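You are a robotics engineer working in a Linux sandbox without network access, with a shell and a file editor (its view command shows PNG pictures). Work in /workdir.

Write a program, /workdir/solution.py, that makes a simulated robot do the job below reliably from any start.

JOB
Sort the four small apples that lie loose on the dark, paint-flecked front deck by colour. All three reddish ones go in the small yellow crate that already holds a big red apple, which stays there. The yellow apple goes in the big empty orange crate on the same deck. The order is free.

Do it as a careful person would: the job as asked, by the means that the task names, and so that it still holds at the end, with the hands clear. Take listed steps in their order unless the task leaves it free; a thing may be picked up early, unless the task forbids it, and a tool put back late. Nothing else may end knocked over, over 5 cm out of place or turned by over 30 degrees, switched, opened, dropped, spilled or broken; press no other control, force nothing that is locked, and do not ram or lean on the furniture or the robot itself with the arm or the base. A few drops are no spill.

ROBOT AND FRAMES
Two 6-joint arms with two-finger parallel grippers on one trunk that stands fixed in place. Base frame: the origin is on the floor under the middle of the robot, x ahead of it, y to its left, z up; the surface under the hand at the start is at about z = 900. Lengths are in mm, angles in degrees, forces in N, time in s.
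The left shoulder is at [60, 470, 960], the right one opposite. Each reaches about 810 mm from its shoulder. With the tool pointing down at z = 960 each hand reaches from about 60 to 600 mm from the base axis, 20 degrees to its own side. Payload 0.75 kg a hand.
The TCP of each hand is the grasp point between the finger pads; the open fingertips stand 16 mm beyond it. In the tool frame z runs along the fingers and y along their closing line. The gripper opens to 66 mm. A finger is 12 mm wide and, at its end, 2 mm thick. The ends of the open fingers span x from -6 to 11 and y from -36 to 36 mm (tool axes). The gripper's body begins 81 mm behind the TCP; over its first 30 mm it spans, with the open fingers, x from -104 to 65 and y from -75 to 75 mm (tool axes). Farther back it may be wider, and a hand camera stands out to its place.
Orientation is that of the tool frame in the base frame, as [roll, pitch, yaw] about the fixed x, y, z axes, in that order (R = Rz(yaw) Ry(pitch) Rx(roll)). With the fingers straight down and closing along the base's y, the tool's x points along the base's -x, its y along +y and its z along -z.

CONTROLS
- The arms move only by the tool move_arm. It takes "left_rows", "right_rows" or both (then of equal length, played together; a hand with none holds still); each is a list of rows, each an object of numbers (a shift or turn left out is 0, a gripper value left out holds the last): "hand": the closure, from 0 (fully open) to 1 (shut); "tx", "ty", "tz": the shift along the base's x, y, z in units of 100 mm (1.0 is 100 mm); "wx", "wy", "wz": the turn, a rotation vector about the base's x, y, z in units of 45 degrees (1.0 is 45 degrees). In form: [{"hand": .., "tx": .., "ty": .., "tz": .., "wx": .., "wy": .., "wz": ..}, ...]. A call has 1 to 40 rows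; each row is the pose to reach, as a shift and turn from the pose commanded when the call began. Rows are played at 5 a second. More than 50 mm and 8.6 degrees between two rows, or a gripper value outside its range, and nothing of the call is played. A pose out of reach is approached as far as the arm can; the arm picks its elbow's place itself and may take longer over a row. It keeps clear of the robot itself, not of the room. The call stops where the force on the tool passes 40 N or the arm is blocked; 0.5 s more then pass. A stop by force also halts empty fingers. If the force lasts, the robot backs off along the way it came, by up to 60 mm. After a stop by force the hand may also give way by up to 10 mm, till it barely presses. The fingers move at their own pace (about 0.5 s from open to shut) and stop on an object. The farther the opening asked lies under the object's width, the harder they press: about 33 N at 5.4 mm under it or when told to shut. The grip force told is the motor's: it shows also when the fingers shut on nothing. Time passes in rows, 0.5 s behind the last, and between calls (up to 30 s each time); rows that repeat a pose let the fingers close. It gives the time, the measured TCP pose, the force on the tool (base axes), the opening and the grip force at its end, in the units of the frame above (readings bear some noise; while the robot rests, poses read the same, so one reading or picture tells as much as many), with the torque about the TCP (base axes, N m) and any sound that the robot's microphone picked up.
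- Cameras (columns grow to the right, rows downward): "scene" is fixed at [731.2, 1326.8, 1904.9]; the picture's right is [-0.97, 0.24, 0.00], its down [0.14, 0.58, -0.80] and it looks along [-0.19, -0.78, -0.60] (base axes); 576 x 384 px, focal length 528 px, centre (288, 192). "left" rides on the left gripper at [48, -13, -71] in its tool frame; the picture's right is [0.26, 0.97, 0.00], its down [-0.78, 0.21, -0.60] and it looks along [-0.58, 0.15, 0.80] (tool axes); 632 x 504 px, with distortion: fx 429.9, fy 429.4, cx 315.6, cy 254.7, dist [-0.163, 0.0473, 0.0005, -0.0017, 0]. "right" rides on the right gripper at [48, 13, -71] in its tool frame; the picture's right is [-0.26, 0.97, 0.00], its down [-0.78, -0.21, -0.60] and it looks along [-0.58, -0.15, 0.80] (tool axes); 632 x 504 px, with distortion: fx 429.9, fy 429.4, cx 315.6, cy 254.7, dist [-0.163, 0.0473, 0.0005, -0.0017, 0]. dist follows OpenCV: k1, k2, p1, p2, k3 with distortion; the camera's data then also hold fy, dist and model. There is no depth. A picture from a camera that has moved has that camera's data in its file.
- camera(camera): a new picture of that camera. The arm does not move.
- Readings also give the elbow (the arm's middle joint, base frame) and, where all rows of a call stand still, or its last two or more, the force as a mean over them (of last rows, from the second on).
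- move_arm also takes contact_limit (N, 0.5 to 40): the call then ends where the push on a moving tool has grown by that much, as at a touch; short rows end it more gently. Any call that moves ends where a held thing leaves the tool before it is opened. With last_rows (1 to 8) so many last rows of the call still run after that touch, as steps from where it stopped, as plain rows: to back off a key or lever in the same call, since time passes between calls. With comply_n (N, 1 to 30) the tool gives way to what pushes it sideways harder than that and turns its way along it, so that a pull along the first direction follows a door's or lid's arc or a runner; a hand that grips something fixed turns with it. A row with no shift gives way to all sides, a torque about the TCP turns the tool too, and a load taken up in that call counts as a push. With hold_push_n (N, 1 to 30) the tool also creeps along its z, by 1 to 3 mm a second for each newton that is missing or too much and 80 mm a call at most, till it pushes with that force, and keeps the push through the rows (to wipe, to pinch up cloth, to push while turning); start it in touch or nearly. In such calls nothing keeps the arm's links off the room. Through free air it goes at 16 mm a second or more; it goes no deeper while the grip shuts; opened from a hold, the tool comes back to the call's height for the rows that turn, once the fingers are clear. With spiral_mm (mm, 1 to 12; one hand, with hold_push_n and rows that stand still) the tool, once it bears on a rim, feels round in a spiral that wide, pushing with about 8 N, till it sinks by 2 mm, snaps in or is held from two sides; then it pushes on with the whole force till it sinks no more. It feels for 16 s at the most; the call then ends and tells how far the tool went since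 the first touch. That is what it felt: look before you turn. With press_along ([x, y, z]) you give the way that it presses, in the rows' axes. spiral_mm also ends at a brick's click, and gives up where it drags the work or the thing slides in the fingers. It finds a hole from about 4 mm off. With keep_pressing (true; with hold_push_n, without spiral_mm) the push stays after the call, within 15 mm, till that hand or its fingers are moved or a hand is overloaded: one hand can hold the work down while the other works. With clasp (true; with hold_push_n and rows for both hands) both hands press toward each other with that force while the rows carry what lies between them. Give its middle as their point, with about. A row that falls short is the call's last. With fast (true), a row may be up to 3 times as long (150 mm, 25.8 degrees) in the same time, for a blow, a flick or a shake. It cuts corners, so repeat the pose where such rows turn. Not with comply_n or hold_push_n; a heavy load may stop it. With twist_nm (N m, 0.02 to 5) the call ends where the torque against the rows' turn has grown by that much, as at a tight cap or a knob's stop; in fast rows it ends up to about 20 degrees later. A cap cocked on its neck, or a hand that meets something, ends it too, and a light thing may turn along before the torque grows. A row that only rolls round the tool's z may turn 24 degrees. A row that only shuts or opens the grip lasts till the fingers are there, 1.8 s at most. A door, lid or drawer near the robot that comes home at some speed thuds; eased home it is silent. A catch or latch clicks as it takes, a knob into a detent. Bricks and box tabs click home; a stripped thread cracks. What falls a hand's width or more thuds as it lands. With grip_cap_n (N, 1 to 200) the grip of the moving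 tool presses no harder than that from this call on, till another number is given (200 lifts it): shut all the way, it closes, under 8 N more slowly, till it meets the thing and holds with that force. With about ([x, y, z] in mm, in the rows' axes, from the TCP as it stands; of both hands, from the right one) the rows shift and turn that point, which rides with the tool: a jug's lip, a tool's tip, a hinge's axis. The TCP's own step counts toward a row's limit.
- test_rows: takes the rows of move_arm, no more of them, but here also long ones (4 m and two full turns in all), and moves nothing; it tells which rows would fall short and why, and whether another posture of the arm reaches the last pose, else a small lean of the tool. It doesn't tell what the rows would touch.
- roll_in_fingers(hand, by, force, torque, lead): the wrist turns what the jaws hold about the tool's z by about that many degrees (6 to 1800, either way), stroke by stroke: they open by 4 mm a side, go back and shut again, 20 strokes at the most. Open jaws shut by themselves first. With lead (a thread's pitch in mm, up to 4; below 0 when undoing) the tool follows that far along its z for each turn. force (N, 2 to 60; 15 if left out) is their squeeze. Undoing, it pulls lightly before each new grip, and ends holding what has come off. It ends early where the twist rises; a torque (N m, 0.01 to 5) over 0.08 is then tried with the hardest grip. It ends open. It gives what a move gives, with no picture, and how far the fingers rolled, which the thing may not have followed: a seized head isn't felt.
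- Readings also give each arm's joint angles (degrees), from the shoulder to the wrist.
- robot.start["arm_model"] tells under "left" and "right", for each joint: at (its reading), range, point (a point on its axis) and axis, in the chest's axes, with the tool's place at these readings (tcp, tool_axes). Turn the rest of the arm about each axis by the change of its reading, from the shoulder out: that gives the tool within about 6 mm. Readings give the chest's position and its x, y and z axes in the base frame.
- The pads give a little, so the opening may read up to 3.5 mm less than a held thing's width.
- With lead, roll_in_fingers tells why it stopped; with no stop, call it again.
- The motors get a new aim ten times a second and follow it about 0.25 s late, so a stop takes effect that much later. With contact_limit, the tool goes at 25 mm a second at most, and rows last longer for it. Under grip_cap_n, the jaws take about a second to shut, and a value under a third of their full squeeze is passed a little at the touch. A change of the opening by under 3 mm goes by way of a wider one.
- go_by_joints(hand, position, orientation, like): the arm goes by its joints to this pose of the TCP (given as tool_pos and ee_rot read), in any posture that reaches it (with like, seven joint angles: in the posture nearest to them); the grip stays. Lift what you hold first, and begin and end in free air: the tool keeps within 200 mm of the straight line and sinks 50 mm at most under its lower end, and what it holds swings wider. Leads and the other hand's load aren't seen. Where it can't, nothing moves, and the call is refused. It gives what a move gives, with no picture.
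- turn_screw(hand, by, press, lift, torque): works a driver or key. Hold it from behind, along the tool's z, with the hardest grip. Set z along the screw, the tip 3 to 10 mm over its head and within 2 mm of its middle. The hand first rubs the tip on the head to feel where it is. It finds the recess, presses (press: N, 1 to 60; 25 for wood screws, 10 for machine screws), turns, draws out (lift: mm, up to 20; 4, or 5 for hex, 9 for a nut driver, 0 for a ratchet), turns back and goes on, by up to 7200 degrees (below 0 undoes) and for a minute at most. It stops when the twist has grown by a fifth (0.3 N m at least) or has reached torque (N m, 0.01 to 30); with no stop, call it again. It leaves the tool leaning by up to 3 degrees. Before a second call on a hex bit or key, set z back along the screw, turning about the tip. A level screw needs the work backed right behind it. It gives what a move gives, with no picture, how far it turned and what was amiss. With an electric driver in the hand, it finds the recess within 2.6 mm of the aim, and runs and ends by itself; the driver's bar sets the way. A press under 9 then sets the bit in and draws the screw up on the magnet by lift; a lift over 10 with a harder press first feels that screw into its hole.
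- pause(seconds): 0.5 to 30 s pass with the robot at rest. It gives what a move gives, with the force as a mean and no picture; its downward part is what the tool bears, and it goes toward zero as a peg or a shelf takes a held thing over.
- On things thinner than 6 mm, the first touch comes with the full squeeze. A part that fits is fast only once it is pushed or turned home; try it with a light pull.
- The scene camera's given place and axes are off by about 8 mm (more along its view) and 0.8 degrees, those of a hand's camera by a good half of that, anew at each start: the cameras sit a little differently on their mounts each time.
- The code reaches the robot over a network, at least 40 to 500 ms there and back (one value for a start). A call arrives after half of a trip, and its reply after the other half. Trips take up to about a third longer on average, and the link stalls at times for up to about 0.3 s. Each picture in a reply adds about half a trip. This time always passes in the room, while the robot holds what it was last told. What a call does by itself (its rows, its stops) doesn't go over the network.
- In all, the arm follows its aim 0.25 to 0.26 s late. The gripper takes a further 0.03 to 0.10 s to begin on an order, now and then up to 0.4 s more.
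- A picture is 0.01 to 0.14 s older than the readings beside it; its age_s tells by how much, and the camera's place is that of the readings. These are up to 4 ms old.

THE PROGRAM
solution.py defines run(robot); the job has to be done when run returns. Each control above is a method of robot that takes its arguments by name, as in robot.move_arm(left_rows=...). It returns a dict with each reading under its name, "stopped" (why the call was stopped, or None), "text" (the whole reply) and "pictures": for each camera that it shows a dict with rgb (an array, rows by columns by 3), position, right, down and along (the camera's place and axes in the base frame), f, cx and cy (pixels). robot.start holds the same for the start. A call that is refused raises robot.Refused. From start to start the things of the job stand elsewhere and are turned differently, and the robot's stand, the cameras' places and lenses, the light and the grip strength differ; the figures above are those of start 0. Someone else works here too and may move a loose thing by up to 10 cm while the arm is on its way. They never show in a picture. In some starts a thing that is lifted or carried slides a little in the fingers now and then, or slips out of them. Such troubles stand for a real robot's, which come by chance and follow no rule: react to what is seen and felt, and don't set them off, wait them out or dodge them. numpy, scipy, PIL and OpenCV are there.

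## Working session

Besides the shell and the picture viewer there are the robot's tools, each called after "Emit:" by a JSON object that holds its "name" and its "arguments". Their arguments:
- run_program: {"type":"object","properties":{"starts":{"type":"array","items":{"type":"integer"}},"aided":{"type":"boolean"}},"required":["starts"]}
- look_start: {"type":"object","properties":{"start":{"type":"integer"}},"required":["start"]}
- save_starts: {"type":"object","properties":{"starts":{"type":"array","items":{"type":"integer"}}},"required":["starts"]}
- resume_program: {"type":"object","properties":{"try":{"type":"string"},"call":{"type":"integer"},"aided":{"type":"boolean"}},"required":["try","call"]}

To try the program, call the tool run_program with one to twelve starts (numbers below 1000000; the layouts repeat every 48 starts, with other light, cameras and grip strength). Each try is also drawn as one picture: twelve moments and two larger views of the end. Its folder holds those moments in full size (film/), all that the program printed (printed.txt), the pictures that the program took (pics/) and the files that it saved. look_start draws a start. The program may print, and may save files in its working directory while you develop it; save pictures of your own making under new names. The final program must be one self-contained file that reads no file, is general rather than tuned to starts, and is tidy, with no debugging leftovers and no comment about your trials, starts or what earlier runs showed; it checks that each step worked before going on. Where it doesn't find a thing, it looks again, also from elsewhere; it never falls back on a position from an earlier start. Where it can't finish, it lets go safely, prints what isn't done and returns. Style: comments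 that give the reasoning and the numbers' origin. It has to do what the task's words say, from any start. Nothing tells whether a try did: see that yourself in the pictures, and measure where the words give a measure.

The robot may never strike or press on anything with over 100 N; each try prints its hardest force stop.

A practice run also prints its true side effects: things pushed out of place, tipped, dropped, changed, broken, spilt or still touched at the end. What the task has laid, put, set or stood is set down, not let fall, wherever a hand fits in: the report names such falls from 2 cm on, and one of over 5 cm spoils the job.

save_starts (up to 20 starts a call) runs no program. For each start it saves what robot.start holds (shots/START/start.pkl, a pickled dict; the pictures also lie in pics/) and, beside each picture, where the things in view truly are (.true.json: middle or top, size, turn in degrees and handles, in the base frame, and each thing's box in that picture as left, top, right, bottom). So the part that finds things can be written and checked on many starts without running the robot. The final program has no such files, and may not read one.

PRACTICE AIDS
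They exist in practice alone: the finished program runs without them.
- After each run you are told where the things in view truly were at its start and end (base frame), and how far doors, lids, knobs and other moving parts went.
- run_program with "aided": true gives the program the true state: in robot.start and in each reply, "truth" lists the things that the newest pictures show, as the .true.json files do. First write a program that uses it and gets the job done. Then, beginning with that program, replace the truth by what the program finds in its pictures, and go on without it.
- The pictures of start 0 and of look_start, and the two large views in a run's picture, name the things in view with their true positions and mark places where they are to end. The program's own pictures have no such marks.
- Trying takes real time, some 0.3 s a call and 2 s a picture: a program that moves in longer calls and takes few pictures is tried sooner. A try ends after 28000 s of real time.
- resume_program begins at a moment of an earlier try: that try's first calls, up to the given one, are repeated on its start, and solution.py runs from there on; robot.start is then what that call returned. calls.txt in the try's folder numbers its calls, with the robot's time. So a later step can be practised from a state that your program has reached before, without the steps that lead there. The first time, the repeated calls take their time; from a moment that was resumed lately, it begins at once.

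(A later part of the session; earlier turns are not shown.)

```bash
cd /workdir && cat parts/50_job.py
```

```text
# ---------------------------------------------------------------------------------------------
# The job
# ---------------------------------------------------------------------------------------------

COUNTS = {"red": 3, "yellow": 1, "big": 1}
SNUG = 32.6  # from this girth on, an apple may go between the open fingers only where it is narrowest
WIDE, JAMMED = 61.5, 65.2  # the least openings on such an apple, and on one that jams
PARKED = [0, -18, 84, 0, 114]  # in front of its own shoulder and high up, a hand is clear of everything


class Hold:
    """How an apple that has just been gripped sits in the fingers, in the tool frame."""

    def __init__(self, arm, apple):
        self.arm, self.radius = arm, apple.girth
        self.up, self.snug = arm.R[2], arm.opening > WIDE
        self.in_hand = (apple.centre - arm.p) @ arm.R * [1, 0, 1]  # the fingers have centred it between them
        self.shown = find_held(arm, arm.photograph(), self.radius)

    def check(self, picture):
        """Follow the apple if it has slid by more than the 2 or 3 mm that pictures of it differ anyway."""
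        if self.arm.opening < EMPTY:
            raise Setback("the fingers are empty")
        slide = find_held(self.arm, picture, self.radius) - self.shown
        if norm(slide) > 3.5:
            self.in_hand, self.shown = self.in_hand + slide, self.shown + slide
            raise Setback(f"the apple has slid by {norm(slide):.0f} mm in the fingers")


class Job:
    """Keeps a map of the crates and apples, and sorts by it."""

    def __init__(self, robot):
        self.robot = robot
        self.setbacks = (Setback, robot.Refused)
        self.arms = [Arm(robot, "left"), Arm(robot, "right")]
        small, big = Crate("yellow", 0.48, 345, 245, 85.7), Crate("orange", 0.275, 490, 345, 101.5)
        self.crates = [small, big]
        self.home = {"red": small, "big": small, "yellow": big}
        self.apples = []
        self.deck = []  # places that are known to be on the deck
        self.mirages = []  # places where the scene camera showed an apple and a closer look no such one
        self.scene = View(robot.start["pictures"]["scene"])

    # Getting about

    def nearest_arm(self, point):
        return min(self.arms, key=lambda arm: norm(arm.shoulder[:2] - point[:2]))

    def level(self, *points):
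        """The height that clears all that a hand passes over between the points."""
        way = np.linspace(points[0], points[-1], 12)
        rims = [crate.rim for crate in self.crates if crate.fit is None or crate.outside(way).min() < 170]
        return max([DECK + 70] + rims) + 20

    def go(self, arm, q):
        """Go to the joint angles or to above them. One arm works at a time."""
        for other in self.arms:
            if other is not arm:
                self.park(other)
        arm.travel(q, self.level(arm.p, arm.pose(q)[0]))

    def park(self, arm):
        q = np.r_[PARKED, arm.goal[5]]
        if norm(arm.goal - q) > 5:
            arm.travel(q, self.level(arm.p, arm.pose(q)[0]))

    # Looking

    def scene_view(self):
        view = View(self.robot.camera(camera="scene")["pictures"]["scene"], self.scene.eye, self.scene.axes)
        for arm in self.arms:
            view.hide(arm.limbs() + [(arm.p[None], 48)] * arm.loaded)
        return view

    def hand_view(self, arm, picture=None, q=None):
        if picture is None:
            picture, q = arm.photograph(), arm.q
        p, R = arm.pose(q)
        view = View(picture, *arm.camera(q))
        view.from_hand = True
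        view.hide([(p + finger @ R.T, 3) for finger in arm.fingers()] + [(p[None], 42)] * arm.loaded)
        return view

    def look_at(self, arm, point, distance=280, slant=20):
        self.go(arm, plan_look(arm, point, distance, self.level(point), slant))
        view = self.hand_view(arm)
        return view, self.observe(view)

    def viewpoints(self):
        """Places to look at in a search: the crates, then the deck by about a picture's width."""
        points = [crate.place(crate.fit, np.array([[share * crate.half[0], 0, DECK + 30]]))[0]
                  for crate in self.crates if crate.fit is not None for share in (0, -0.5, 0.5)]
        return points + [np.array([x, y, DECK + 30]) for y in (-350, -170, 10, 190, 370, 550) for x in (390, 620)]

    def find_crates(self):
        """Where the scene camera shows less than two sides of a crate, the hands look for it."""
        for crate in self.crates:
            fit, share = find_crate([self.scene], crate)
            points = sorted(self.viewpoints(), key=lambda point: share and norm(point[:2] - fit[:2]))
            while share < 0.35:
                if not points:
                    raise Setback(f"the {crate.colour} crate is nowhere to be seen")
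                point = points.pop(0)
                arm = self.nearest_arm(point)
                self.go(arm, plan_look(arm, point, 380, self.level(point) + 50, 45))
                fit, share = find_crate([self.hand_view(arm)], crate)
            crate.fit = fit

    def survey(self, arm, crate):
        """Pictures of the crate and its loose apples, from wrist postures that tell the joints' errors apart."""
        middle = np.r_[crate.fit[:2], DECK + 50]
        loose = np.median([a.centre for a in self.astray() if self.home[a.colour] is crate] or [middle - 150 * X], 0)
        near, far = sorted((middle, loose), key=lambda point: norm(point - arm.shoulder))
        shots = []
        for point, wrist in ((near, (0, 100)), (middle, (-45, 55)), (far, (0, 30)), (middle, (45, 55))):
            self.go(arm, plan_look(arm, point, 2.2 * crate.half[0], self.level(point) + 15, 40, wrist))
            shots.append((arm.photograph(), arm.q))
        arm.mount(*find_mount(arm, [picture for picture, _ in shots]))
        return shots

    def calibrate(self):
        """Find the crates, let each hand look at its part of the work, and bring all views to agree."""
        for arm in self.arms:
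            self.park(arm)
        self.scene, self.apples = self.scene_view(), []
        self.find_crates()
        self.note_apples(self.scene)
        shots = {arm: self.survey(arm, crate)
                 for arm, crate in zip(self.arms[::-1], sorted(self.crates, key=lambda crate: crate.fit[1]))}
        before = [crate.fit for crate in self.crates]
        self.observe(self.scene_view())
        if max(map(Crate.off_by, self.crates, before)) > 12:
            raise Setback("a crate was moved while the hands were looking")
        looks = {arm: [(self.hand_view(arm, picture, q), q) for picture, q in shots[arm]] for arm in shots}
        for _ in range(3):
            views, errors = align(self.scene, looks, self.crates, self.apples)
            # One camera can mistake a crate that is partly hidden from it, so all views search again.
            fits = [find_crate(views, crate)[0] for crate in self.crates]
            DBG('recheck', *map(Crate.off_by, self.crates, fits))
            if max(map(Crate.off_by, self.crates, fits)) < 12:
                break
            for crate, fit in zip(self.crates, fits):
                crate.fit = fit
        self.scene = views[0]
        DBG('calib', *errors.values(), [c.fit for c in self.crates], crates=self.crates)
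        for arm, error in errors.items():
            arm.correct(error)
            for picture, q in shots[arm]:
                self.note_apples(self.hand_view(arm, picture, q + error[:6]))
        self.deck = [crate.fit[:2] for crate in self.crates]

    def observe(self, *views):
        """Bring the map up to date. Gives the apples that the last view shows."""
        for crate in self.crates:
            share = settle(views, crate, (6, 3), [1, 1, 0.3])
            if share < 0.7:
                fit, better = find_crate(views, crate, crate.fit[:, None] + np.outer([130, 130, 45], [-1, 1]))
                if better > max(share + 0.12, 0.3):
                    DBG('crate moved', crate.colour, fit - crate.fit, share * 100, better * 100)
                    self.shift_crate(crate, fit)
        return [self.note_apples(view) for view in views][-1]

    def shift_crate(self, crate, fit):
        """A crate that was moved has taken its apples along."""
        for apple in self.apples:
            if apple.crate is crate:
                local = (apple.fit - crate.fit) * [1, 1, 0] @ about(Z, crate.fit[2])
                apple.fit, apple.doubt = np.r_[crate.place(fit, local[None])[0, :2], apple.radius], 15.0
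        crate.fit = fit

    def note_apples(self, view):
        """Take in the apples that a view shows, and forget those whose place it shows to be empty.

        Only a hand's view can show that: the machine or leaves may hide an apple from the scene camera.
        """
        found = [apple for apple in find_apples(view, self.crates) if view.from_hand
                 or all(norm(apple.centre - place) > max(apple.doubt, 10) for place in self.mirages)]
        old, new = list(self.apples), []
        for apple in found:
            same = min(old, key=lambda other: norm(other.centre - apple.centre), default=None)
            if same and norm(same.centre - apple.centre) < 40:
                old.remove(same)
                apple.inherit(same)
                # Unless a hand sees it well, a part of the big apple can look like a whole small one.
                if same.big and not apple.big and not (view.from_hand and apple.doubt < 10):
                    apple = same
            new.append(apple)
        for apple in old:
            in_sight, fruit, cold = np.ravel(skin_evidence(view, apple, apple.fit[None], self.crates))
            missed = view.from_hand and in_sight >= 0.5
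            apple.doubt += 5 * missed
            taken = any(norm(apple.centre - other.centre) < 0.8 * (apple.radius + other.radius) for other in found)
            # An apple may have much the same tint as the crate that it lies in.
            if not (missed and (taken or fruit <= (0.05 if apple.crate else 0.2) or cold >= 0.5)):
                new.append(apple)
        # One too many of a colour: those astray will get a close look, a doubtful one at home is dropped.
        new.sort(key=lambda apple: apple.doubt * (apple.crate is self.home[apple.colour]))
        self.apples = [apple for number, apple in enumerate(new)
                       if sum(other.colour == apple.colour for other in new[:number]) < COUNTS[apple.colour]
                       or apple.crate is not self.home[apple.colour] or apple.doubt < 8]
        return found

    def search(self):
        """Look about with the hands till one of the missing apples turns up."""
        missing = len(self.missing())
        for point in self.viewpoints():
            with contextlib.suppress(*self.setbacks):
                self.look_at(self.nearest_arm(point), point, 320, 40)
            if len(self.missing()) < missing:
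                return

    def things(self, but=None):
        return self.crates + [apple for apple in self.apples if apple is not but]

    def astray(self):
        return [a for a in self.apples if a.colour != "big" and a.crate is not self.home[a.colour]]

    def missing(self):
        return list((Counter(COUNTS) - Counter(a.colour for a in self.apples if a.sighted)).elements())

    def known_at(self, place, within):
        """The small apple that the map has at about this place."""
        near = [a for a in self.astray() if norm(a.centre - place) < within]
        if not near:
            raise Setback("the apple isn't where it was")
        return min(near, key=lambda apple: norm(apple.centre - place))

    # Handling

    def inspect(self, arm, apple):
        """Look at an apple from straight above. Gives it as seen from there, and that view."""
        view, found = self.look_at(arm, apple.centre, 190, 4)
        for seen in found:
            if norm(seen.centre - apple.centre) < 40 and seen.colour == apple.colour and seen in self.astray():
                return seen, view
        if apple.tries > 1 or apple not in self.apples:
            self.apples = [other for other in self.apples if other is not apple]
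            self.mirages.append(apple.centre)
        raise Setback(f"a closer look shows no {apple.colour} apple there")

    def transfer(self, apple):
        """Take an apple to its crate or, where no hand reaches both, to the deck between the arms."""
        crate = self.home[apple.colour]
        arms = sorted(self.arms, key=lambda arm: arm is not self.nearest_arm(crate.fit))
        arms = [arm for arm in arms if norm(apple.centre - arm.shoulder) < REACH]
        apple.tries += 1
        if not arms:
            raise Setback(f"no hand reaches the {apple.colour} apple")
        arm = arms[-1] if apple.tries % 3 == 0 else arms[0]
        apple, view = self.inspect(arm, apple)

        more = sum(other.colour == apple.colour for other in self.astray()) - 1
        snug = apple.girth > SNUG - (not more)
        narrow = narrowest(view, apple) if snug else None
        things = self.things(but=apple)
        attitudes, costs = plan_grasps(arm, apple, things, narrow)
        # A tight grasp waits for a second try, since taking its neighbours may make room.
        if costs[0] >= (45 if apple.tries == 1 else UNFIT):
            raise Setback(f"the {arm.side} hand has no room to grasp the {apple.colour} apple")
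        goal, more = (crate, more) if arm is self.nearest_arm(crate.fit) else (self.halfway(apple), 0)
        release, in_hand, cost = plan_release(arm, goal.floor(), things, apple.girth, snug, more,
                                              attitudes[:, 2], costs)
        if cost >= UNFIT:
            raise Setback(f"the {arm.side} hand has no room to set the {apple.colour} apple down")
        attitudes, costs = plan_grasps(arm, apple, things, narrow, in_hand[2], release[1][2])
        DBG('plan', arm.side, apple.colour, apple.fit, apple.girth, 'snug', snug, 'slant', angle(view.eye - apple.centre, Z), 'cost', cost, costs[0], 'q', arm.joints(apple.centre, attitudes[0]).round(), apple=apple, narrow=narrowest(view, apple))
        apple = self.pick(arm, apple, attitudes[0], in_hand)
        self.carry(arm, apple, goal, more)

    def halfway(self, apple):
        """A free patch of deck near both arms. The deck is convex, so it lies all between places on it."""
        self.deck.append(apple.fit[:2])
        shares = np.random.default_rng(0).dirichlet(np.full(len(self.deck), 0.5), 3000)
        points = np.c_[shares @ self.deck, np.full(len(shares), DECK + 30)]
        room = np.min([crate.outside(points) for crate in self.crates]
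                      + [other.distance(points) for other in self.apples if other is not apple], axis=0)
        far = np.max([norm(points - arm.shoulder, axis=1) for arm in self.arms], axis=0)
        return Patch(points[np.argmax(np.minimum(room, 90) - 0.3 * far)])

    def pick(self, arm, apple, R, in_hand):
        """Close in along the fingers, aiming anew from each picture, and grip. Gives the apple as last seen."""
        def short_by(ahead, above=0):
            return arm.joints(apple.centre - R @ [PAD, 0, ahead] + above * way_out(R), R)

        def room():
            return grasp_clearance(arm, apple.centre - R @ in_hand, R, apple, self.things())

        planned = room()
        self.go(arm, short_by(STANDOFF + 25))
        self.observe(self.scene_view(), self.hand_view(arm))
        apple = self.known_at(apple.centre, 15)
        if room() < min(planned - 8, 0):
            raise Setback("something has come into the way of the grasp")
        for ahead in (STANDOFF, 36):
            arm.move(short_by(ahead), step=12)
            view = self.hand_view(arm)
            view.mark_fruit(self.crates)
            settle([view], apple, (10, 5, 3), [10, 10, 3], self.crates)
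            (edged,), (bare,) = rim_evidence(view, apple, apple.fit[None], self.crates, 2.5)
            DBG('  seen', (apple.centre - arm.p) @ arm.R, apple.radius, edged * 100, bare * 100, 'room', planned, 'off', arm.p - arm.pose(arm.goal)[0])
            if edged < max(0.35, 1.5 * bare):
                apple.doubt = 20.0
                raise Setback("the apple isn't in front of the fingers")
        try:
            # The last stretch is downward: then fingers that rub on the apple can't push it away.
            arm.move(short_by(in_hand[2], 25), step=7)
            arm.touch_down(short_by(in_hand[2]), step=7, tolerance=11)
            arm.grip(0)
            DBG('  grip', arm.opening, (apple.centre - arm.p) @ arm.R - in_hand, arm.force)
            if not 45 < arm.opening < JAMMED:
                apple.radii = [SNUG + 1] * 20 if arm.opening > WIDE else apple.radii
                raise Setback(f"the fingers don't hold the apple well: they are {arm.opening:.1f} mm apart")
        except self.setbacks:
            apple.doubt = 20.0
            self.let_go(arm, self.things(but=apple), apple.ground)
            raise
        arm.loaded = True
        self.apples.remove(apple)
        self.deck.append(apple.fit[:2])
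        DBG('  held', arm.photograph() and '', held=apple.centre, crate=self.home[apple.colour])
        return apple

    def carry(self, arm, apple, goal, more):
        """Put the held apple down at the goal or, if that keeps failing, back where it lay."""
        hold = Hold(arm, apple)
        for place in [goal] * 6 + [apple.crate or Patch(apple.centre)] * 4:
            try:
                self.lower(arm, hold, place, more * (place is goal))
                break
            except self.setbacks as setback:
                print(setback)
                DBG('SETBACK', setback, arm.p, arm.force, arm.opening)
                arm.grip(0)
                if arm.opening < EMPTY:
                    self.look_for_fallen(arm, apple)
                    raise Setback(f"the {apple.colour} apple slipped out of the fingers") from setback
        things = self.things()
        apple.fit = np.r_[(arm.p + arm.R @ hold.in_hand)[:2], apple.girth]
        apple.crate, apple.doubt, apple.sighted = place if place in self.crates else None, 10.0, False
        self.apples.append(apple)
        self.let_go(arm, things, apple.ground)
        self.look_at(arm, np.r_[(apple.fit + (apple.crate or apple).fit)[:2] / 2, apple.centre[2]])

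    def lower(self, arm, hold, place, more):
        """Carry the apple over the place, see that all is still as planned, and lower the apple onto it."""
        (p, R), in_hand, cost = plan_release(arm, place.floor(), self.things(), hold.radius, hold.snug, more,
                                             hold.up[None], 0, hold.in_hand)
        if cost >= UNFIT:
            raise Setback(f"the {arm.side} hand has no room to set the apple down")
        q, spot = arm.joints(p, R), p + R @ in_hand

        def room():
            return release_clearance(arm, p, R, in_hand, hold.radius, self.things(), DECK)

        planned = room()
        if arm.p[2] < self.level(arm.p):
            arm.move(arm.lifted(arm.goal, 30), step=10)
        self.go(arm, q)
        picture = arm.photograph()
        self.observe(self.scene_view(), self.hand_view(arm, picture, arm.q))
        DBG('  put', cost, 'gap', planned, room(), 'spot', spot, 'tip', angle(R[2], hold.up), 'lean', angle(R[2], -Z), 'q', q.round(), lever(q), arm.opening)
        hold.check(picture)
        if room() < min(planned - 4, 5) or any((c.outside(spot) < 0) != (c is place) for c in self.crates):
            raise Setback("the place for the apple isn't as it was")
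        arm.move(arm.lifted(q, 20), step=15)
        DBG('  hover', arm.p - arm.pose(arm.goal)[0])
        # A tilted apple on a sagging arm meets the ground up to 15 mm early; a rim or another apple, much earlier.
        arm.touch_down(arm.lifted(q, -1), step=5, tolerance=19)
        DBG('  down', arm.photograph() and '', arm.p - p, arm.force, arm.opening, held=arm.p + arm.R @ in_hand, crate=place if place in self.crates else self.crates[0])
        if arm.opening < EMPTY:
            raise Setback("the fingers are empty")

    def let_go(self, arm, things, ground):
        """Open and slide the fingers off the apple; one that jams between them is twisted loose."""
        down, width = arm.goal, arm.opening
        for twist in (0, 25, 45, 65):
            if twist:
                arm.grip(0)
                arm.move(arm.lifted(down, -2), step=6)
            arm.grip(OPEN)
            arm.loaded = False
            if twist:
                turned = max((down + np.eye(6)[5] * spin for spin in (twist, -twist)),
                             key=lambda q: clearance(arm, *arm.pose(q), things, ground) - strain(arm, q))
                arm.move(arm.lifted(turned, -6), step=3)
            out = 40 * way_out(arm.R)
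            p, R = arm.pose(arm.lifted(arm.goal, out[2]))
            arm.move(arm.joints(p + out * [1, 1, 0], R), step=8)
            if width < WIDE:
                return
            # Only an apple that has come along keeps the fingers from closing this little.
            arm.grip(WIDE - 4)
            DBG('  loose?', arm.opening)
            if arm.opening < WIDE - 1:
                arm.grip(OPEN)
                return
        raise Setback("the apple is jammed between the fingers")

    def look_for_fallen(self, arm, apple):
        below = np.r_[arm.p[:2], DECK + 30]
        arm.loaded = False
        arm.move(arm.above(arm.goal, self.level(arm.p)))
        arm.grip(OPEN)
        self.robot.pause(seconds=3)  # it may still be rolling
        self.look_at(arm, below)
        crate = np.r_[self.home[apple.colour].fit[:2], DECK + 30]
        self.look_at(self.nearest_arm(crate), crate)

    # The whole job

    def next_apple(self):
        """The yellow one first, so that the arms change over once; the widest last, when the deck is clear.

        Those that gave trouble, or that are only dimly seen, wait for the others.
        """
        self.observe(self.scene_view())
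        DBG('map', *[f"{a.colour[0]}{'' if a.crate is None else '@' + a.crate.colour[0]}{a.fit.round()}±{a.doubt:.0f}" for a in self.apples])
        return min((apple for apple in self.astray() if apple.tries < 6), default=None,
                   key=lambda apple: (apple.tries, apple.doubt > 15, apple.colour != "yellow", apple.girth))

    def run(self):
        searches = 3
        for _ in range(30):
            try:
                if not self.deck:
                    self.calibrate()
                apple = self.next_apple()
                if apple is None:
                    # With the hands out of the way, the scene camera checks once more.
                    for arm in self.arms:
                        self.park(arm)
                    apple = self.next_apple()
                if searches and ("big" in self.missing() or self.missing() and apple is None):
                    searches -= 1
                    self.search()
                elif apple:
                    self.transfer(apple)
                else:
                    break
            except self.setbacks as setback:
                print(setback)
                DBG('SETBACK', setback, [(a.p, a.force) for a in self.arms])
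        for arm in self.arms:
            with contextlib.suppress(*self.setbacks):
                self.park(arm)
        undone = ([f"a {a.colour} apple isn't in the {self.home[a.colour].colour} crate" for a in self.astray()]
                  + [f"a {colour} apple wasn't found" for colour in self.missing()])
        print("Not done: " + "; ".join(undone) + "." if undone else "All four apples are sorted.")


def run(robot):
    Job(robot).run()
```

```bash
cd /workdir && cat parts/10_arm.py parts/20_things.py
```

```text
"""Sort the loose apples: the three reddish ones into the yellow crate, the yellow one into the orange crate.

1. The scene camera finds the crates and apples. There is no depth, but all of them rest on the deck
   or on a crate's floor, so their outlines tell where they are.
2. The hands truly lie some degrees from where they are read. Each looks at its crate from four
   postures, and the errors of joints and cameras are fitted so that all pictures agree.
3. For each apple, a grasp and a release are planned together, clear of the walls and the other
   apples. The hand aims anew from its pictures as it closes in, and sets the apple on the crate's floor.
4. Each step is checked by the fingers' opening, by where the hand has got to and by new pictures. What
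   doesn't work out raises a Setback, and the job goes on from what the cameras then show.

Lengths are in mm and angles in degrees, in the base frame unless another is named.
"""

import contextlib
import copy
import functools
import itertools
from collections import Counter

import cv2
import numpy as np
from scipy.ndimage import gaussian_filter1d, map_coordinates
from scipy.optimize import least_squares
from scipy.spatial.transform import Rotation

X, Y, Z = np.eye(3)
norm = np.linalg.norm


class Setback(Exception):
    """A step did not work out; the job looks again and goes on from what it sees."""


def turn(vector):
    """Rotation matrices for rotation vectors given in degrees."""
    vector = np.asarray(vector, float)
    return Rotation.from_rotvec(vector.reshape(-1, 3), degrees=True).as_matrix().reshape(vector.shape + (3,))


def about(axis, angle):
    return turn(np.multiply.outer(angle, axis))


def turn_between(old, new):
    return Rotation.from_matrix(new @ old.T).as_rotvec(degrees=True)


def unit(vector):
    return vector / np.maximum(norm(vector, axis=-1, keepdims=True), 1e-9)


def angle(a, b):
    return np.degrees(np.arccos(np.clip((unit(a) * unit(b)).sum(-1), -1, 1)))


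def grid(*values):
    """All combinations of the values, one to a row."""
    return np.stack(np.meshgrid(*values), -1).reshape(-1, len(values)).astype(float)


def camera_axes(picture):
    return np.array([picture["right"], picture["down"], picture["along"]])


def in_batches(function, rows, size=500):
    """The function's values for all rows, a few at a time: all at once would take hundreds of megabytes."""
    return np.concatenate([function(batch) for batch in np.array_split(rows, len(rows) // size + 1)], -1)


def evolve(cost, bounds, niches, keep=220):
    """Sample within the bounds, then vary the best of each niche; gives these, cheapest first."""
    random = np.random.default_rng(0)
    low, high = np.array(bounds, float).T
    samples = random.uniform(low, high, (3000 * len(low), len(low)))
    for spread in (0.1, 0.07, 0.05, 0.03, 0.02, 0.01, None):
        costs = in_batches(cost, samples)
        order = np.argsort(costs)
        firsts = np.unique((samples[order] - low) // niches, axis=0, return_index=True)[1]
        best = order[np.sort(firsts)[:keep]]
        if spread is None:
            return samples[best], costs[best]
        changes = random.normal(size=(25, len(best), len(low))) * spread * (high - low)
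        changes[0] = 0
        changes *= random.random(changes.shape) < 0.6
        samples = np.clip(samples[best] + changes, low, high).reshape(-1, len(low))


# ---------------------------------------------------------------------------------------------
# Arms
# ---------------------------------------------------------------------------------------------

# Distances between the joint points of robot.start["arm_model"]. The upper arm is cranked, so
# that the arm is straight when the elbow reads CRANK.
UPPER_ARM, FOREARM, WRIST_TO_TCP, CRANK = 305.9, 300.0, 199.7, 11.3
# Joint angles q are those of waist, shoulder, elbow, forearm roll, wrist pitch and spin. These
# limits are their ranges less a few degrees, and 15 degrees short of a straight elbow or wrist.
JOINT_MIN = np.array([-120, -95, 27, -90, 15, -171])
JOINT_MAX = np.array([120, 66, 150, 90, 122, 171])
# Where shoulder and elbow move in opposite senses, their friction of up to 6 N m reads as a force
# on the arm's lever. On a lever shorter than this, that comes near the 40 N that stop a move.
STRETCHED = 165.0
OPEN, EMPTY = 66.0, 25.0  # the full opening, and one below which the fingers hold no apple
ROW_KEYS = ("tx", "ty", "tz", "wx", "wy", "wz")
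FINGERS_DOWN = np.diag([-1.0, 1.0, -1.0])
# The open gripper as rows of balls (first, last, count; a ball is x, y, z and radius in the tool
# frame), from the given spans and from pictures of it. One half is listed, the other mirrors it.
FINGER = np.vstack([np.linspace(*row) for row in [
    ((7, 34, 15, 2), (27, 59, -45, 2), 7), ((-1, 34, 15, 2), (-24, 59, -50, 2), 7),  # its outer edges
    ((17, 38, -15, 2), (27, 42, -45, 2), 4), ((-14, 38, -18, 2), (-24, 42, -50, 2), 4)]])  # its inner edges
HALF_GRIPPER = np.vstack([FINGER] + [np.linspace(*row) for row in [
    ((-14, 54, -62, 8), (14, 54, -62, 8), 3),  # the finger's carriage
    ((-16, 73, -77, 3), (16, 73, -77, 3), 3), ((-24, 71, -95, 6), (14, 71, -95, 6), 3),  # the rail's end
    ((-103, 21, -104, 5), (-58, 21, -121, 5), 4), ((-32, 8, -90, 9), (-32, 8, -110, 9), 2),  # the bracket
    ((25, 6, -86, 7), (38, 6, -86, 7), 2), ((-8, 2, -128, 34), (0, 2, -170, 40), 2)]])  # camera stalk, motors


def lever(q):
    """The elbow's distance from the line between shoulder and TCP, in the arm's plane."""
    bend, roll, pitch = np.radians([q[..., 2] - CRANK, q[..., 3], q[..., 4]])
    hand = WRIST_TO_TCP * (np.cos(pitch) + 1j * np.sin(pitch) * np.cos(roll))
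    return UPPER_ARM * np.sin(np.minimum(np.angle(UPPER_ARM + np.exp(1j * bend) * (FOREARM + hand)), np.pi / 2))


class Arm:
    """One arm: its true joint angles q and TCP pose p, R, and moves that make up for its friction."""

    def __init__(self, robot, side):
        self.robot, self.side = robot, side
        self.sign = 1 if side == "left" else -1
        self.shoulder = np.array([60.0, 470.0 * self.sign, 960.0])
        self.bias = np.zeros(6)  # how far the joints truly stand from their readings
        self.offset = np.zeros(3)  # how far the shoulder truly lies from its given place
        self.loaded = False
        self.read(robot.start)
        self.goal, self.sense = self.q, np.ones(6)  # where the joints were sent, and which way they went last
        self.command = None  # the joint angles that rows count from; None while they aren't known
        self.rough = False  # whether they are known only to a centimetre or two, as after a stop by force
        picture = robot.start["pictures"][side]
        self.given_lens = (picture["position"] - self.p) @ self.R
        self.given_axes = camera_axes(picture) @ self.R
        self.mount(self.given_lens, self.given_axes)

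    # Readings

    def read(self, reply):
        self.locate(np.array(reply[self.side + "_tool_pos"], float),
                    Rotation.from_euler("xyz", reply[self.side + "_ee_rot"], degrees=True).as_matrix())
        self.opening = reply[self.side + "_opening"]
        DBG(setattr(self, 'force', np.array(reply[self.side + "_ft_force"], float)) or '')

    def locate(self, p, R):
        self.q = self.joints(p + self.offset, R) + self.bias
        self.p, self.R = self.pose(self.q)

    def as_read(self, q):
        p, R = self.pose(q - self.bias)
        return p - self.offset, R

    def photograph(self):
        """A picture from the hand. Its camera's place is a fresher reading of the pose, too."""
        picture = self.robot.camera(camera=self.side)["pictures"][self.side]
        R = Rotation.from_matrix(camera_axes(picture).T @ self.given_axes).as_matrix()
        self.locate(picture["position"] - R @ self.given_lens, R)
        return picture

    def mount(self, lens, axes):
        """Set the camera's place and axes in the tool frame. Its housing lies behind the lens."""
        self.lens, self.lens_axes = lens, axes
        self.gripper = np.vstack([HALF_GRIPPER, HALF_GRIPPER * [1, -1, 1, 1], np.r_[lens - 12.5 * axes[2], 13]])

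    def camera(self, q, error=np.zeros(12)):
        """The camera's place and axes. An error adds to bias (6) and offset (3), and turns the camera (3)."""
        p, R = self.pose(q + error[..., :6])
        R = R @ turn(error[..., 9:])
        return p + error[..., 6:9] + R @ self.lens, self.lens_axes @ np.swapaxes(R, -1, -2)

    def correct(self, error):
        """Take in the error that a calibration has found."""
        self.bias, self.q, self.goal, self.command = np.array([self.bias, self.q, self.goal, self.command]) + error[:6]
        self.offset, self.shoulder = np.array([self.offset, self.shoulder]) + error[6:9]
        self.p, self.R = self.pose(self.q)
        self.mount(turn(error[9:]) @ self.lens, self.lens_axes @ turn(error[9:]).T)

    # Kinematics and shape

    def joints(self, p, R):
        """Joint angles (elbow up) for poses; a pose out of reach gives a straight elbow."""
        wrist = p - WRIST_TO_TCP * R[..., 2] - self.shoulder
        cos_bend = ((wrist ** 2).sum(-1) - UPPER_ARM ** 2 - FOREARM ** 2) / (2 * UPPER_ARM * FOREARM)
        bend = np.arccos(np.clip(cos_bend, -1, 1))
        waist = np.arctan2(wrist[..., 1], wrist[..., 0])
        upper = (np.arctan2(norm(wrist[..., :2], axis=-1), wrist[..., 2])
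                 - np.arctan2(FOREARM * np.sin(bend), UPPER_ARM + FOREARM * np.cos(bend)))
        waist, upper, bend = np.degrees([waist, upper, bend])
        m = about(Y, -upper - bend) @ about(Z, -waist) @ R
        roll, pitch, spin = np.degrees([np.arctan2(m[..., 1, 2], m[..., 0, 2]),
                                        np.arccos(np.clip(m[..., 2, 2], -1, 1)),
                                        np.arctan2(m[..., 2, 1], -m[..., 2, 0])])
        return np.stack([waist, upper - CRANK, bend + CRANK, roll, pitch, spin], -1)

    def pose(self, q):
        waist, upper, elbow, roll, pitch, spin = q.T
        fore = about(Z, waist) @ about(Y, upper + elbow)
        R = fore @ about(Z, roll) @ about(Y, pitch) @ about(Z, spin)
        return self.elbow(q) + FOREARM * fore[..., 2] + WRIST_TO_TCP * R[..., 2], R

    def elbow(self, q):
        return self.shoulder + UPPER_ARM * (about(Z, q[..., 0]) @ about(Y, q[..., 1] + CRANK))[..., 2]

    def attitude(self, p, lean, side_lean, spin):
        """Fingers down, then leaning away from the shoulder and sideways, spun about their length.

        With no spin they close across the arm's plane and the camera is on the shoulder's side.
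        """
        out = p - self.shoulder
        bearing = np.degrees(np.arctan2(out[..., 1], out[..., 0]))
        return about(Z, bearing) @ about(Y, -lean) @ about(X, side_lean) @ about(Z, spin) @ FINGERS_DOWN

    def least_lean(self, p, span=585.0):
        """The outward lean at which the wrist is no farther than span from the shoulder."""
        out = p - self.shoulder
        far = norm(out, axis=-1)
        at_tcp = np.arccos(np.clip((far ** 2 + WRIST_TO_TCP ** 2 - span ** 2) / (2 * far * WRIST_TO_TCP), -1, 1))
        return np.maximum(0, np.degrees(np.arccos(-out[..., 2] / far) - at_tcp))

    def gripper_points(self, p, R):
        return p[..., None, :] + self.gripper[:, :3] @ np.swapaxes(R, -1, -2)

    def fingers(self):
        """Points along each finger's edges, in the tool frame and at the present opening."""
        return [(FINGER[:, :3] - (OPEN - self.opening) / 2 * Y) * [1, side, 1] for side in (-1, 1)]

    def limbs(self):
        """The arm as a few convex parts, each given by points and a thickness round them."""
        body = self.gripper_points(self.p, self.R)[self.gripper[:, 2] < -55]
        bones = [self.shoulder, self.elbow(self.q), self.p - WRIST_TO_TCP * self.R[:, 2], body.mean(0)]
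        return ([(self.p + finger @ self.R.T, 8) for finger in self.fingers()] + [(body, 16)]
                + [(np.array(ends), 42) for ends in itertools.pairwise(bones)])

    # Moves

    def lifted(self, q, height):
        """Shoulder and elbow lift together, the wrist gives a little: near the deck, that is straight up."""
        way = np.array([0, -1, -0.2, 0, 0.3, 0])
        return q + way * height / norm(self.pose(q + way)[0] - self.pose(q)[0])

    def above(self, q, level):
        """Lifted, if need be, till all of the hand and what it holds is above the level."""
        for _ in range(2):
            p, R = self.pose(q)
            lowest = min((self.gripper_points(p, R)[:, 2] - self.gripper[:, 3]).min(), p[2] - 40 * self.loaded)
            q = self.lifted(q, max(level - lowest, 0))
        return q

    def travel(self, q, level):
        """Go up to the level, and over to the joint angles or, if they are lower, to above them."""
        if self.rough:
            with contextlib.suppress(Setback):  # a command that is off is no reason not to put it right
                self.move(self.above(self.goal, level))
            self.anchor(self.goal)
        straight = np.linspace(self.above(self.goal, level), self.above(q, level), 10)
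        way = [self.above(point, level) for point in straight]
        # Back from a stretch it goes over a ridge, so that shoulder and elbow first both lift, then both sink.
        bent = next((number for number, point in enumerate(way) if lever(point) > STRETCHED), -1)
        if way[bent][1] < way[0][1] and way[bent][2] > way[0][2]:
            ridge = (way[0] + way[bent]) / 2
            ridge[1:3] = way[bent][1] - 2, way[0][2] - 2
            way[1:bent] = [ridge]
        self.move(*way)
        if self.rough:
            self.anchor(self.goal)

    def touch_down(self, q, step, tolerance):
        """The last stretch of a descent. The hand would end as much too low as it is now, so aim off by that."""
        with contextlib.suppress(Setback):  # a touch just short of the end is as good as arriving
            self.move(self.lifted(q, np.clip(self.pose(self.goal)[0][2] - self.p[2], -4, 10)), step=step)
        self.check_arrival(q, tolerance)

    def check_arrival(self, q, tolerance):
        """The arm is so soft that something can hold it back by centimetres before a force stops it."""
        short = norm(self.p - self.pose(q)[0])
        DBG('  short' if short > 7 else '', *[short, self.p - self.pose(q)[0], self.q] * int(short > 7))
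        # Friction leaves a free hand within 10 mm. Beyond that, it may be the command that is off.
        self.rough |= short > 11
        if short > tolerance:
            self.goal = self.q
            raise Setback(f"the {self.side} hand ends {short:.0f} mm from its aim")

    def grip(self, opening):
        """A stop by force halts the fingers too, but it also ends the push, so they are told again."""
        if all(self.send([{"hand": 1 - opening / OPEN}]) for _ in range(5)):
            raise Setback(f"the {self.side} fingers keep being stopped")

    def move(self, *goals, step=35.0):
        """Pass through the joint angles, by about step mm a row. A stop that friction explains doesn't end that."""
        way = []
        for start, end in itertools.pairwise([self.goal, *goals]):
            count = max(norm(self.pose(end)[0] - self.pose(start)[0]) / step, np.abs(end - start).max() / 7)
            way += list(np.linspace(start, end, int(count) + 2)[1:])
        for _ in range(8):
            stopped = self.play(way)
            if not stopped:
                return self.check_arrival(self.goal, 30 if self.rough else 20)
            if "force" not in stopped or lever(self.q) > STRETCHED:
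                break
            way = way[np.argmin(norm(way - self.q, axis=1)) + 1:] or way[-1:]
        raise Setback(f"the {self.side} arm: {stopped}")

    def lead(self, q):
        """The command that takes the joints on to q.

        Each comes to rest off its command by an amount that depends on the way it went last (readings
        against commands; the shoulder's is for a reach of 500 mm). Left so, a lifted hand ends 35 mm low.
        """
        self.sense = np.where(np.abs(q - self.goal) > 0.01, q - self.goal, self.sense)
        self.goal = q
        lag = np.where(self.sense > 0, [-0.1, 0.3, -0.07, 0, -0.17, 0], [0.1, 2.45, 0.8, 0, 0.35, 0])
        lag[1] *= norm((self.pose(q)[0] - self.shoulder)[:2]) / 500
        return q - lag

    def play(self, way):
        """Play the way as rows of at most 50 mm and 8.6 degrees. Gives the reason if they weren't all played."""
        if self.command is None:
            self.anchor(self.lifted(self.q, 8))
        steps = []
        for start, end in itertools.pairwise([self.command, *map(self.lead, way)]):
            (p0, R0), (p1, R1) = self.pose(start), self.pose(end)
            count = max(norm(p1 - p0) / 47, norm(turn_between(R0, R1)) / 7.3)
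            steps += list(np.linspace(start, end, int(count) + 2)[1:])
        # 16 rows turn by 120 degrees at most, where rotation vectors still add up nearly straight.
        for first in range(0, len(steps), 16):
            p0, R0 = self.as_read(self.command)
            part = steps[first:first + 16]
            self.command = part[-1]
            stopped = self.send([dict(zip(ROW_KEYS, np.r_[(p - p0) / 100, turn_between(R0, R) / 45].tolist()))
                                 for p, R in map(self.as_read, part)])
            if stopped:
                return stopped
        return None

    def send(self, rows):
        reply = self.robot.move_arm(**{self.side + "_rows": rows})
        self.read(reply)
        stopped = reply["stopped"] or "out of reach" in reply["text"] and "out of reach"
        if stopped:
            DBG('  STOP', stopped[:200], self.q, lever(self.q), self.force)
            self.goal, self.rough = self.q, True
            self.command = self.q if "now the measured one" in reply["text"] else None
        return stopped

    def anchor(self, q):
        """Make the command known, by a short move to q: only go_by_joints takes an absolute pose."""
        command = self.lead(q)
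        p, R = self.as_read(command)
        like = np.insert((command - self.bias) * [-self.sign, 1, 1, -self.sign, 1, -self.sign], 2, 0)
        self.command, self.rough = command, True
        reply = self.robot.go_by_joints(hand=self.side, position=p.tolist(), like=like.tolist(),
                                        orientation=Rotation.from_matrix(R).as_euler("xyz", degrees=True).tolist())
        self.read(reply)
        self.rough = bool(reply["stopped"])


# ---------------------------------------------------------------------------------------------
# Things
#
# Each thing has three numbers, its fit, that pictures must tell. outline() gives points of its
# outline as a camera sees it, with the directions out of it there, in the thing's own axes;
# place() takes such points to the base frame. Both also work on many fits at once.
# ---------------------------------------------------------------------------------------------

DECK = 900.0
# Measured on the crates: both have upright walls and floors this thick and corners this round,
# and the foot is this much narrower than the rim on each side.
WALL, FLOOR, CORNER, FOOT_INSET = 17.0, 7.0, 22.0, 3.3
FLAT = 0.9  # the height of an apple's middle over the radius of its outline
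BIG = 37.0  # a radius between the small apples' (29 to 34 mm) and the big one's (41 mm)
LEEWAY = 4.0  # how much nearer than to other things the hand may come to a small apple in a crate


def corner_distance(x, y):
    """Signed distance from the quarter plane where both x and y are negative."""
    return np.hypot(np.maximum(x, 0), np.maximum(y, 0)) + np.minimum(np.maximum(x, y), 0)


class Crate:
    """An open crate standing on the deck. Its fit is x, y and the bearing of its long side."""

    def __init__(self, colour, tint, length, width, height):
        self.colour, self.tint = colour, tint
        self.half, self.rim = np.array([length, width]) / 2, DECK + height
        self.fit = None

    def place(self, fit, local):
        return local @ about(Z, -fit[..., 2]) + fit[..., None, :] * [1, 1, 0]

    def outline(self, fit, eye, count=48):
        """A side that faces the camera shows its foot against the background, any other its rim."""
        out = np.repeat([X, Y, -X, -Y], count // 4, axis=0)
        along = np.cross(Z, out) * np.tile(np.linspace(-1, 1, count // 4), 4)[:, None]
        local = out * np.r_[self.half, 0] + along * np.r_[self.half - CORNER, 0]
        ahead = ((eye - self.place(fit, local)) * (out @ about(Z, -fit[..., 2]))).sum(-1, keepdims=True)
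        facing = ahead * (self.rim - DECK) > FOOT_INSET * (eye[2] - self.rim)
        return local + np.where(facing, (DECK + 3.5) * Z - FOOT_INSET * out, self.rim * Z), out

    def likeness(self, view):
        return view.tinted(self.tint)

    def off_by(self, fit):
        """About how far the corners would lie from where they are, with that other fit."""
        return norm(fit[:2] - self.fit[:2]) + norm(self.half) * abs(np.sin(np.radians(fit[2] - self.fit[2])))

    def outside(self, points):
        """How far points lie outside the outer wall, seen from above; below zero within it."""
        local = (points[..., :2] - self.fit[:2]) @ about(Z, self.fit[2])[:2, :2]
        return corner_distance(*np.moveaxis(np.abs(local) - self.half + CORNER, -1, 0)) - CORNER

    def distance(self, points):
        return corner_distance(np.abs(self.outside(points) + WALL / 2) - WALL / 2, points[..., 2] - self.rim)

    def hides(self, points, eye):
        """Whether a wall stands between the points and the eye."""
        to_rim = (eye - points) * (self.rim - points[..., 2:]) / (eye[2] - points[..., 2:])
        way = [self.outside(points + share * to_rim) for share in (0, 0.5, 1)]
        return (np.min(way, axis=0) < 3) & (np.max(way, axis=0) > -WALL - 3)

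    def floor(self):
        """Where an apple's middle may go: bounds in the crate's axes, and the points that they mean."""
        x, y = self.half - WALL - 30
        return [(-x, x), (-y, y)], lambda v: self.place(self.fit, np.c_[v, np.full(len(v), DECK + FLOOR)])


class Patch:
    """A small part of the deck to set an apple down on."""

    def __init__(self, middle):
        self.middle = middle

    def floor(self):
        return [(-10, 10)] * 2, lambda v: np.c_[v + self.middle[:2], np.full(len(v), DECK)]


class Apple:
    """A ball lying on the deck or in a crate. Its fit is x, y and the radius."""

    def __init__(self, fit, crate):
        self.fit, self.crate = np.array(fit, float), crate
        self.big = self.radius > BIG
        self.doubt = 10.0  # how far off its place may be
        self.sighted = True  # not so from when it is set down till a picture shows it there
        self.hues = []  # its hue in each view that showed it
        self.radii = []  # its radius in each view that showed it whole and from afar
        self.tries = 0  # how often a hand has set out for it

    def inherit(self, earlier):
        """Take over what is known of the apple seen about here before, unless that looked quite different."""
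        alike = self.colour == earlier.colour or abs(np.median(self.hues) - np.median(earlier.hues)) < 0.2
        if alike and self.big == earlier.big:
            self.hues, self.radii, self.tries = earlier.hues + self.hues, earlier.radii + self.radii, earlier.tries
            if earlier.doubt < self.doubt and norm(earlier.centre - self.centre) < 2 * self.doubt:
                self.fit, self.crate, self.doubt = earlier.fit, earlier.crate, earlier.doubt

    @property
    def ground(self):
        return DECK + FLOOR if self.crate else DECK

    @property
    def colour(self):
        """Hues are under 0.40 on the reddish apples and over 0.50 on the yellow one."""
        return "big" if self.big else "yellow" if np.median(self.hues) > 0.45 else "red"

    @property
    def centre(self):
        return self.place(self.fit, np.zeros((1, 3)))[0]

    @property
    def radius(self):
        return self.fit[2]

    @property
    def girth(self):
        return np.median(self.radii or [self.radius])

    def place(self, fit, local):
        """Its own axes are scaled to the radius."""
        fit = fit[..., None, :]
        return local * fit[..., 2:] + fit * [1, 1, FLAT] + self.ground * Z

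    def outline(self, fit, eye, count=48):
        centre = self.place(fit, np.zeros((1, 3)))
        radius = norm(self.place(fit, X[None]) - centre, axis=-1, keepdims=True)
        toward, sine = unit(eye - centre), radius / norm(eye - centre, axis=-1, keepdims=True)
        first = unit(np.cross(toward, X))
        round_it = np.linspace(0, 2 * np.pi, count, endpoint=False)[:, None]
        local = (sine * toward + np.sqrt(np.abs(1 - sine ** 2))
                 * (first * np.cos(round_it) + np.cross(toward, first) * np.sin(round_it)))
        return local, local / radius

    def likeness(self, view):
        return view.fruit

    def distance(self, points):
        """The big apple gets a wider berth; a touch does no harm to a small one that is in its crate."""
        berth = 2 if self.big else -LEEWAY if self.crate else 0
        return norm(points - self.centre, axis=-1) - self.radius - berth


class HeldApple(Apple):
    """A ball between the fingers. Its fit is x and z in the tool frame, and the radius."""

    def place(self, fit, local):
        fit = fit[..., None, :]
        return local * fit[..., 2:] + fit[..., :2] @ [X, Z]
```

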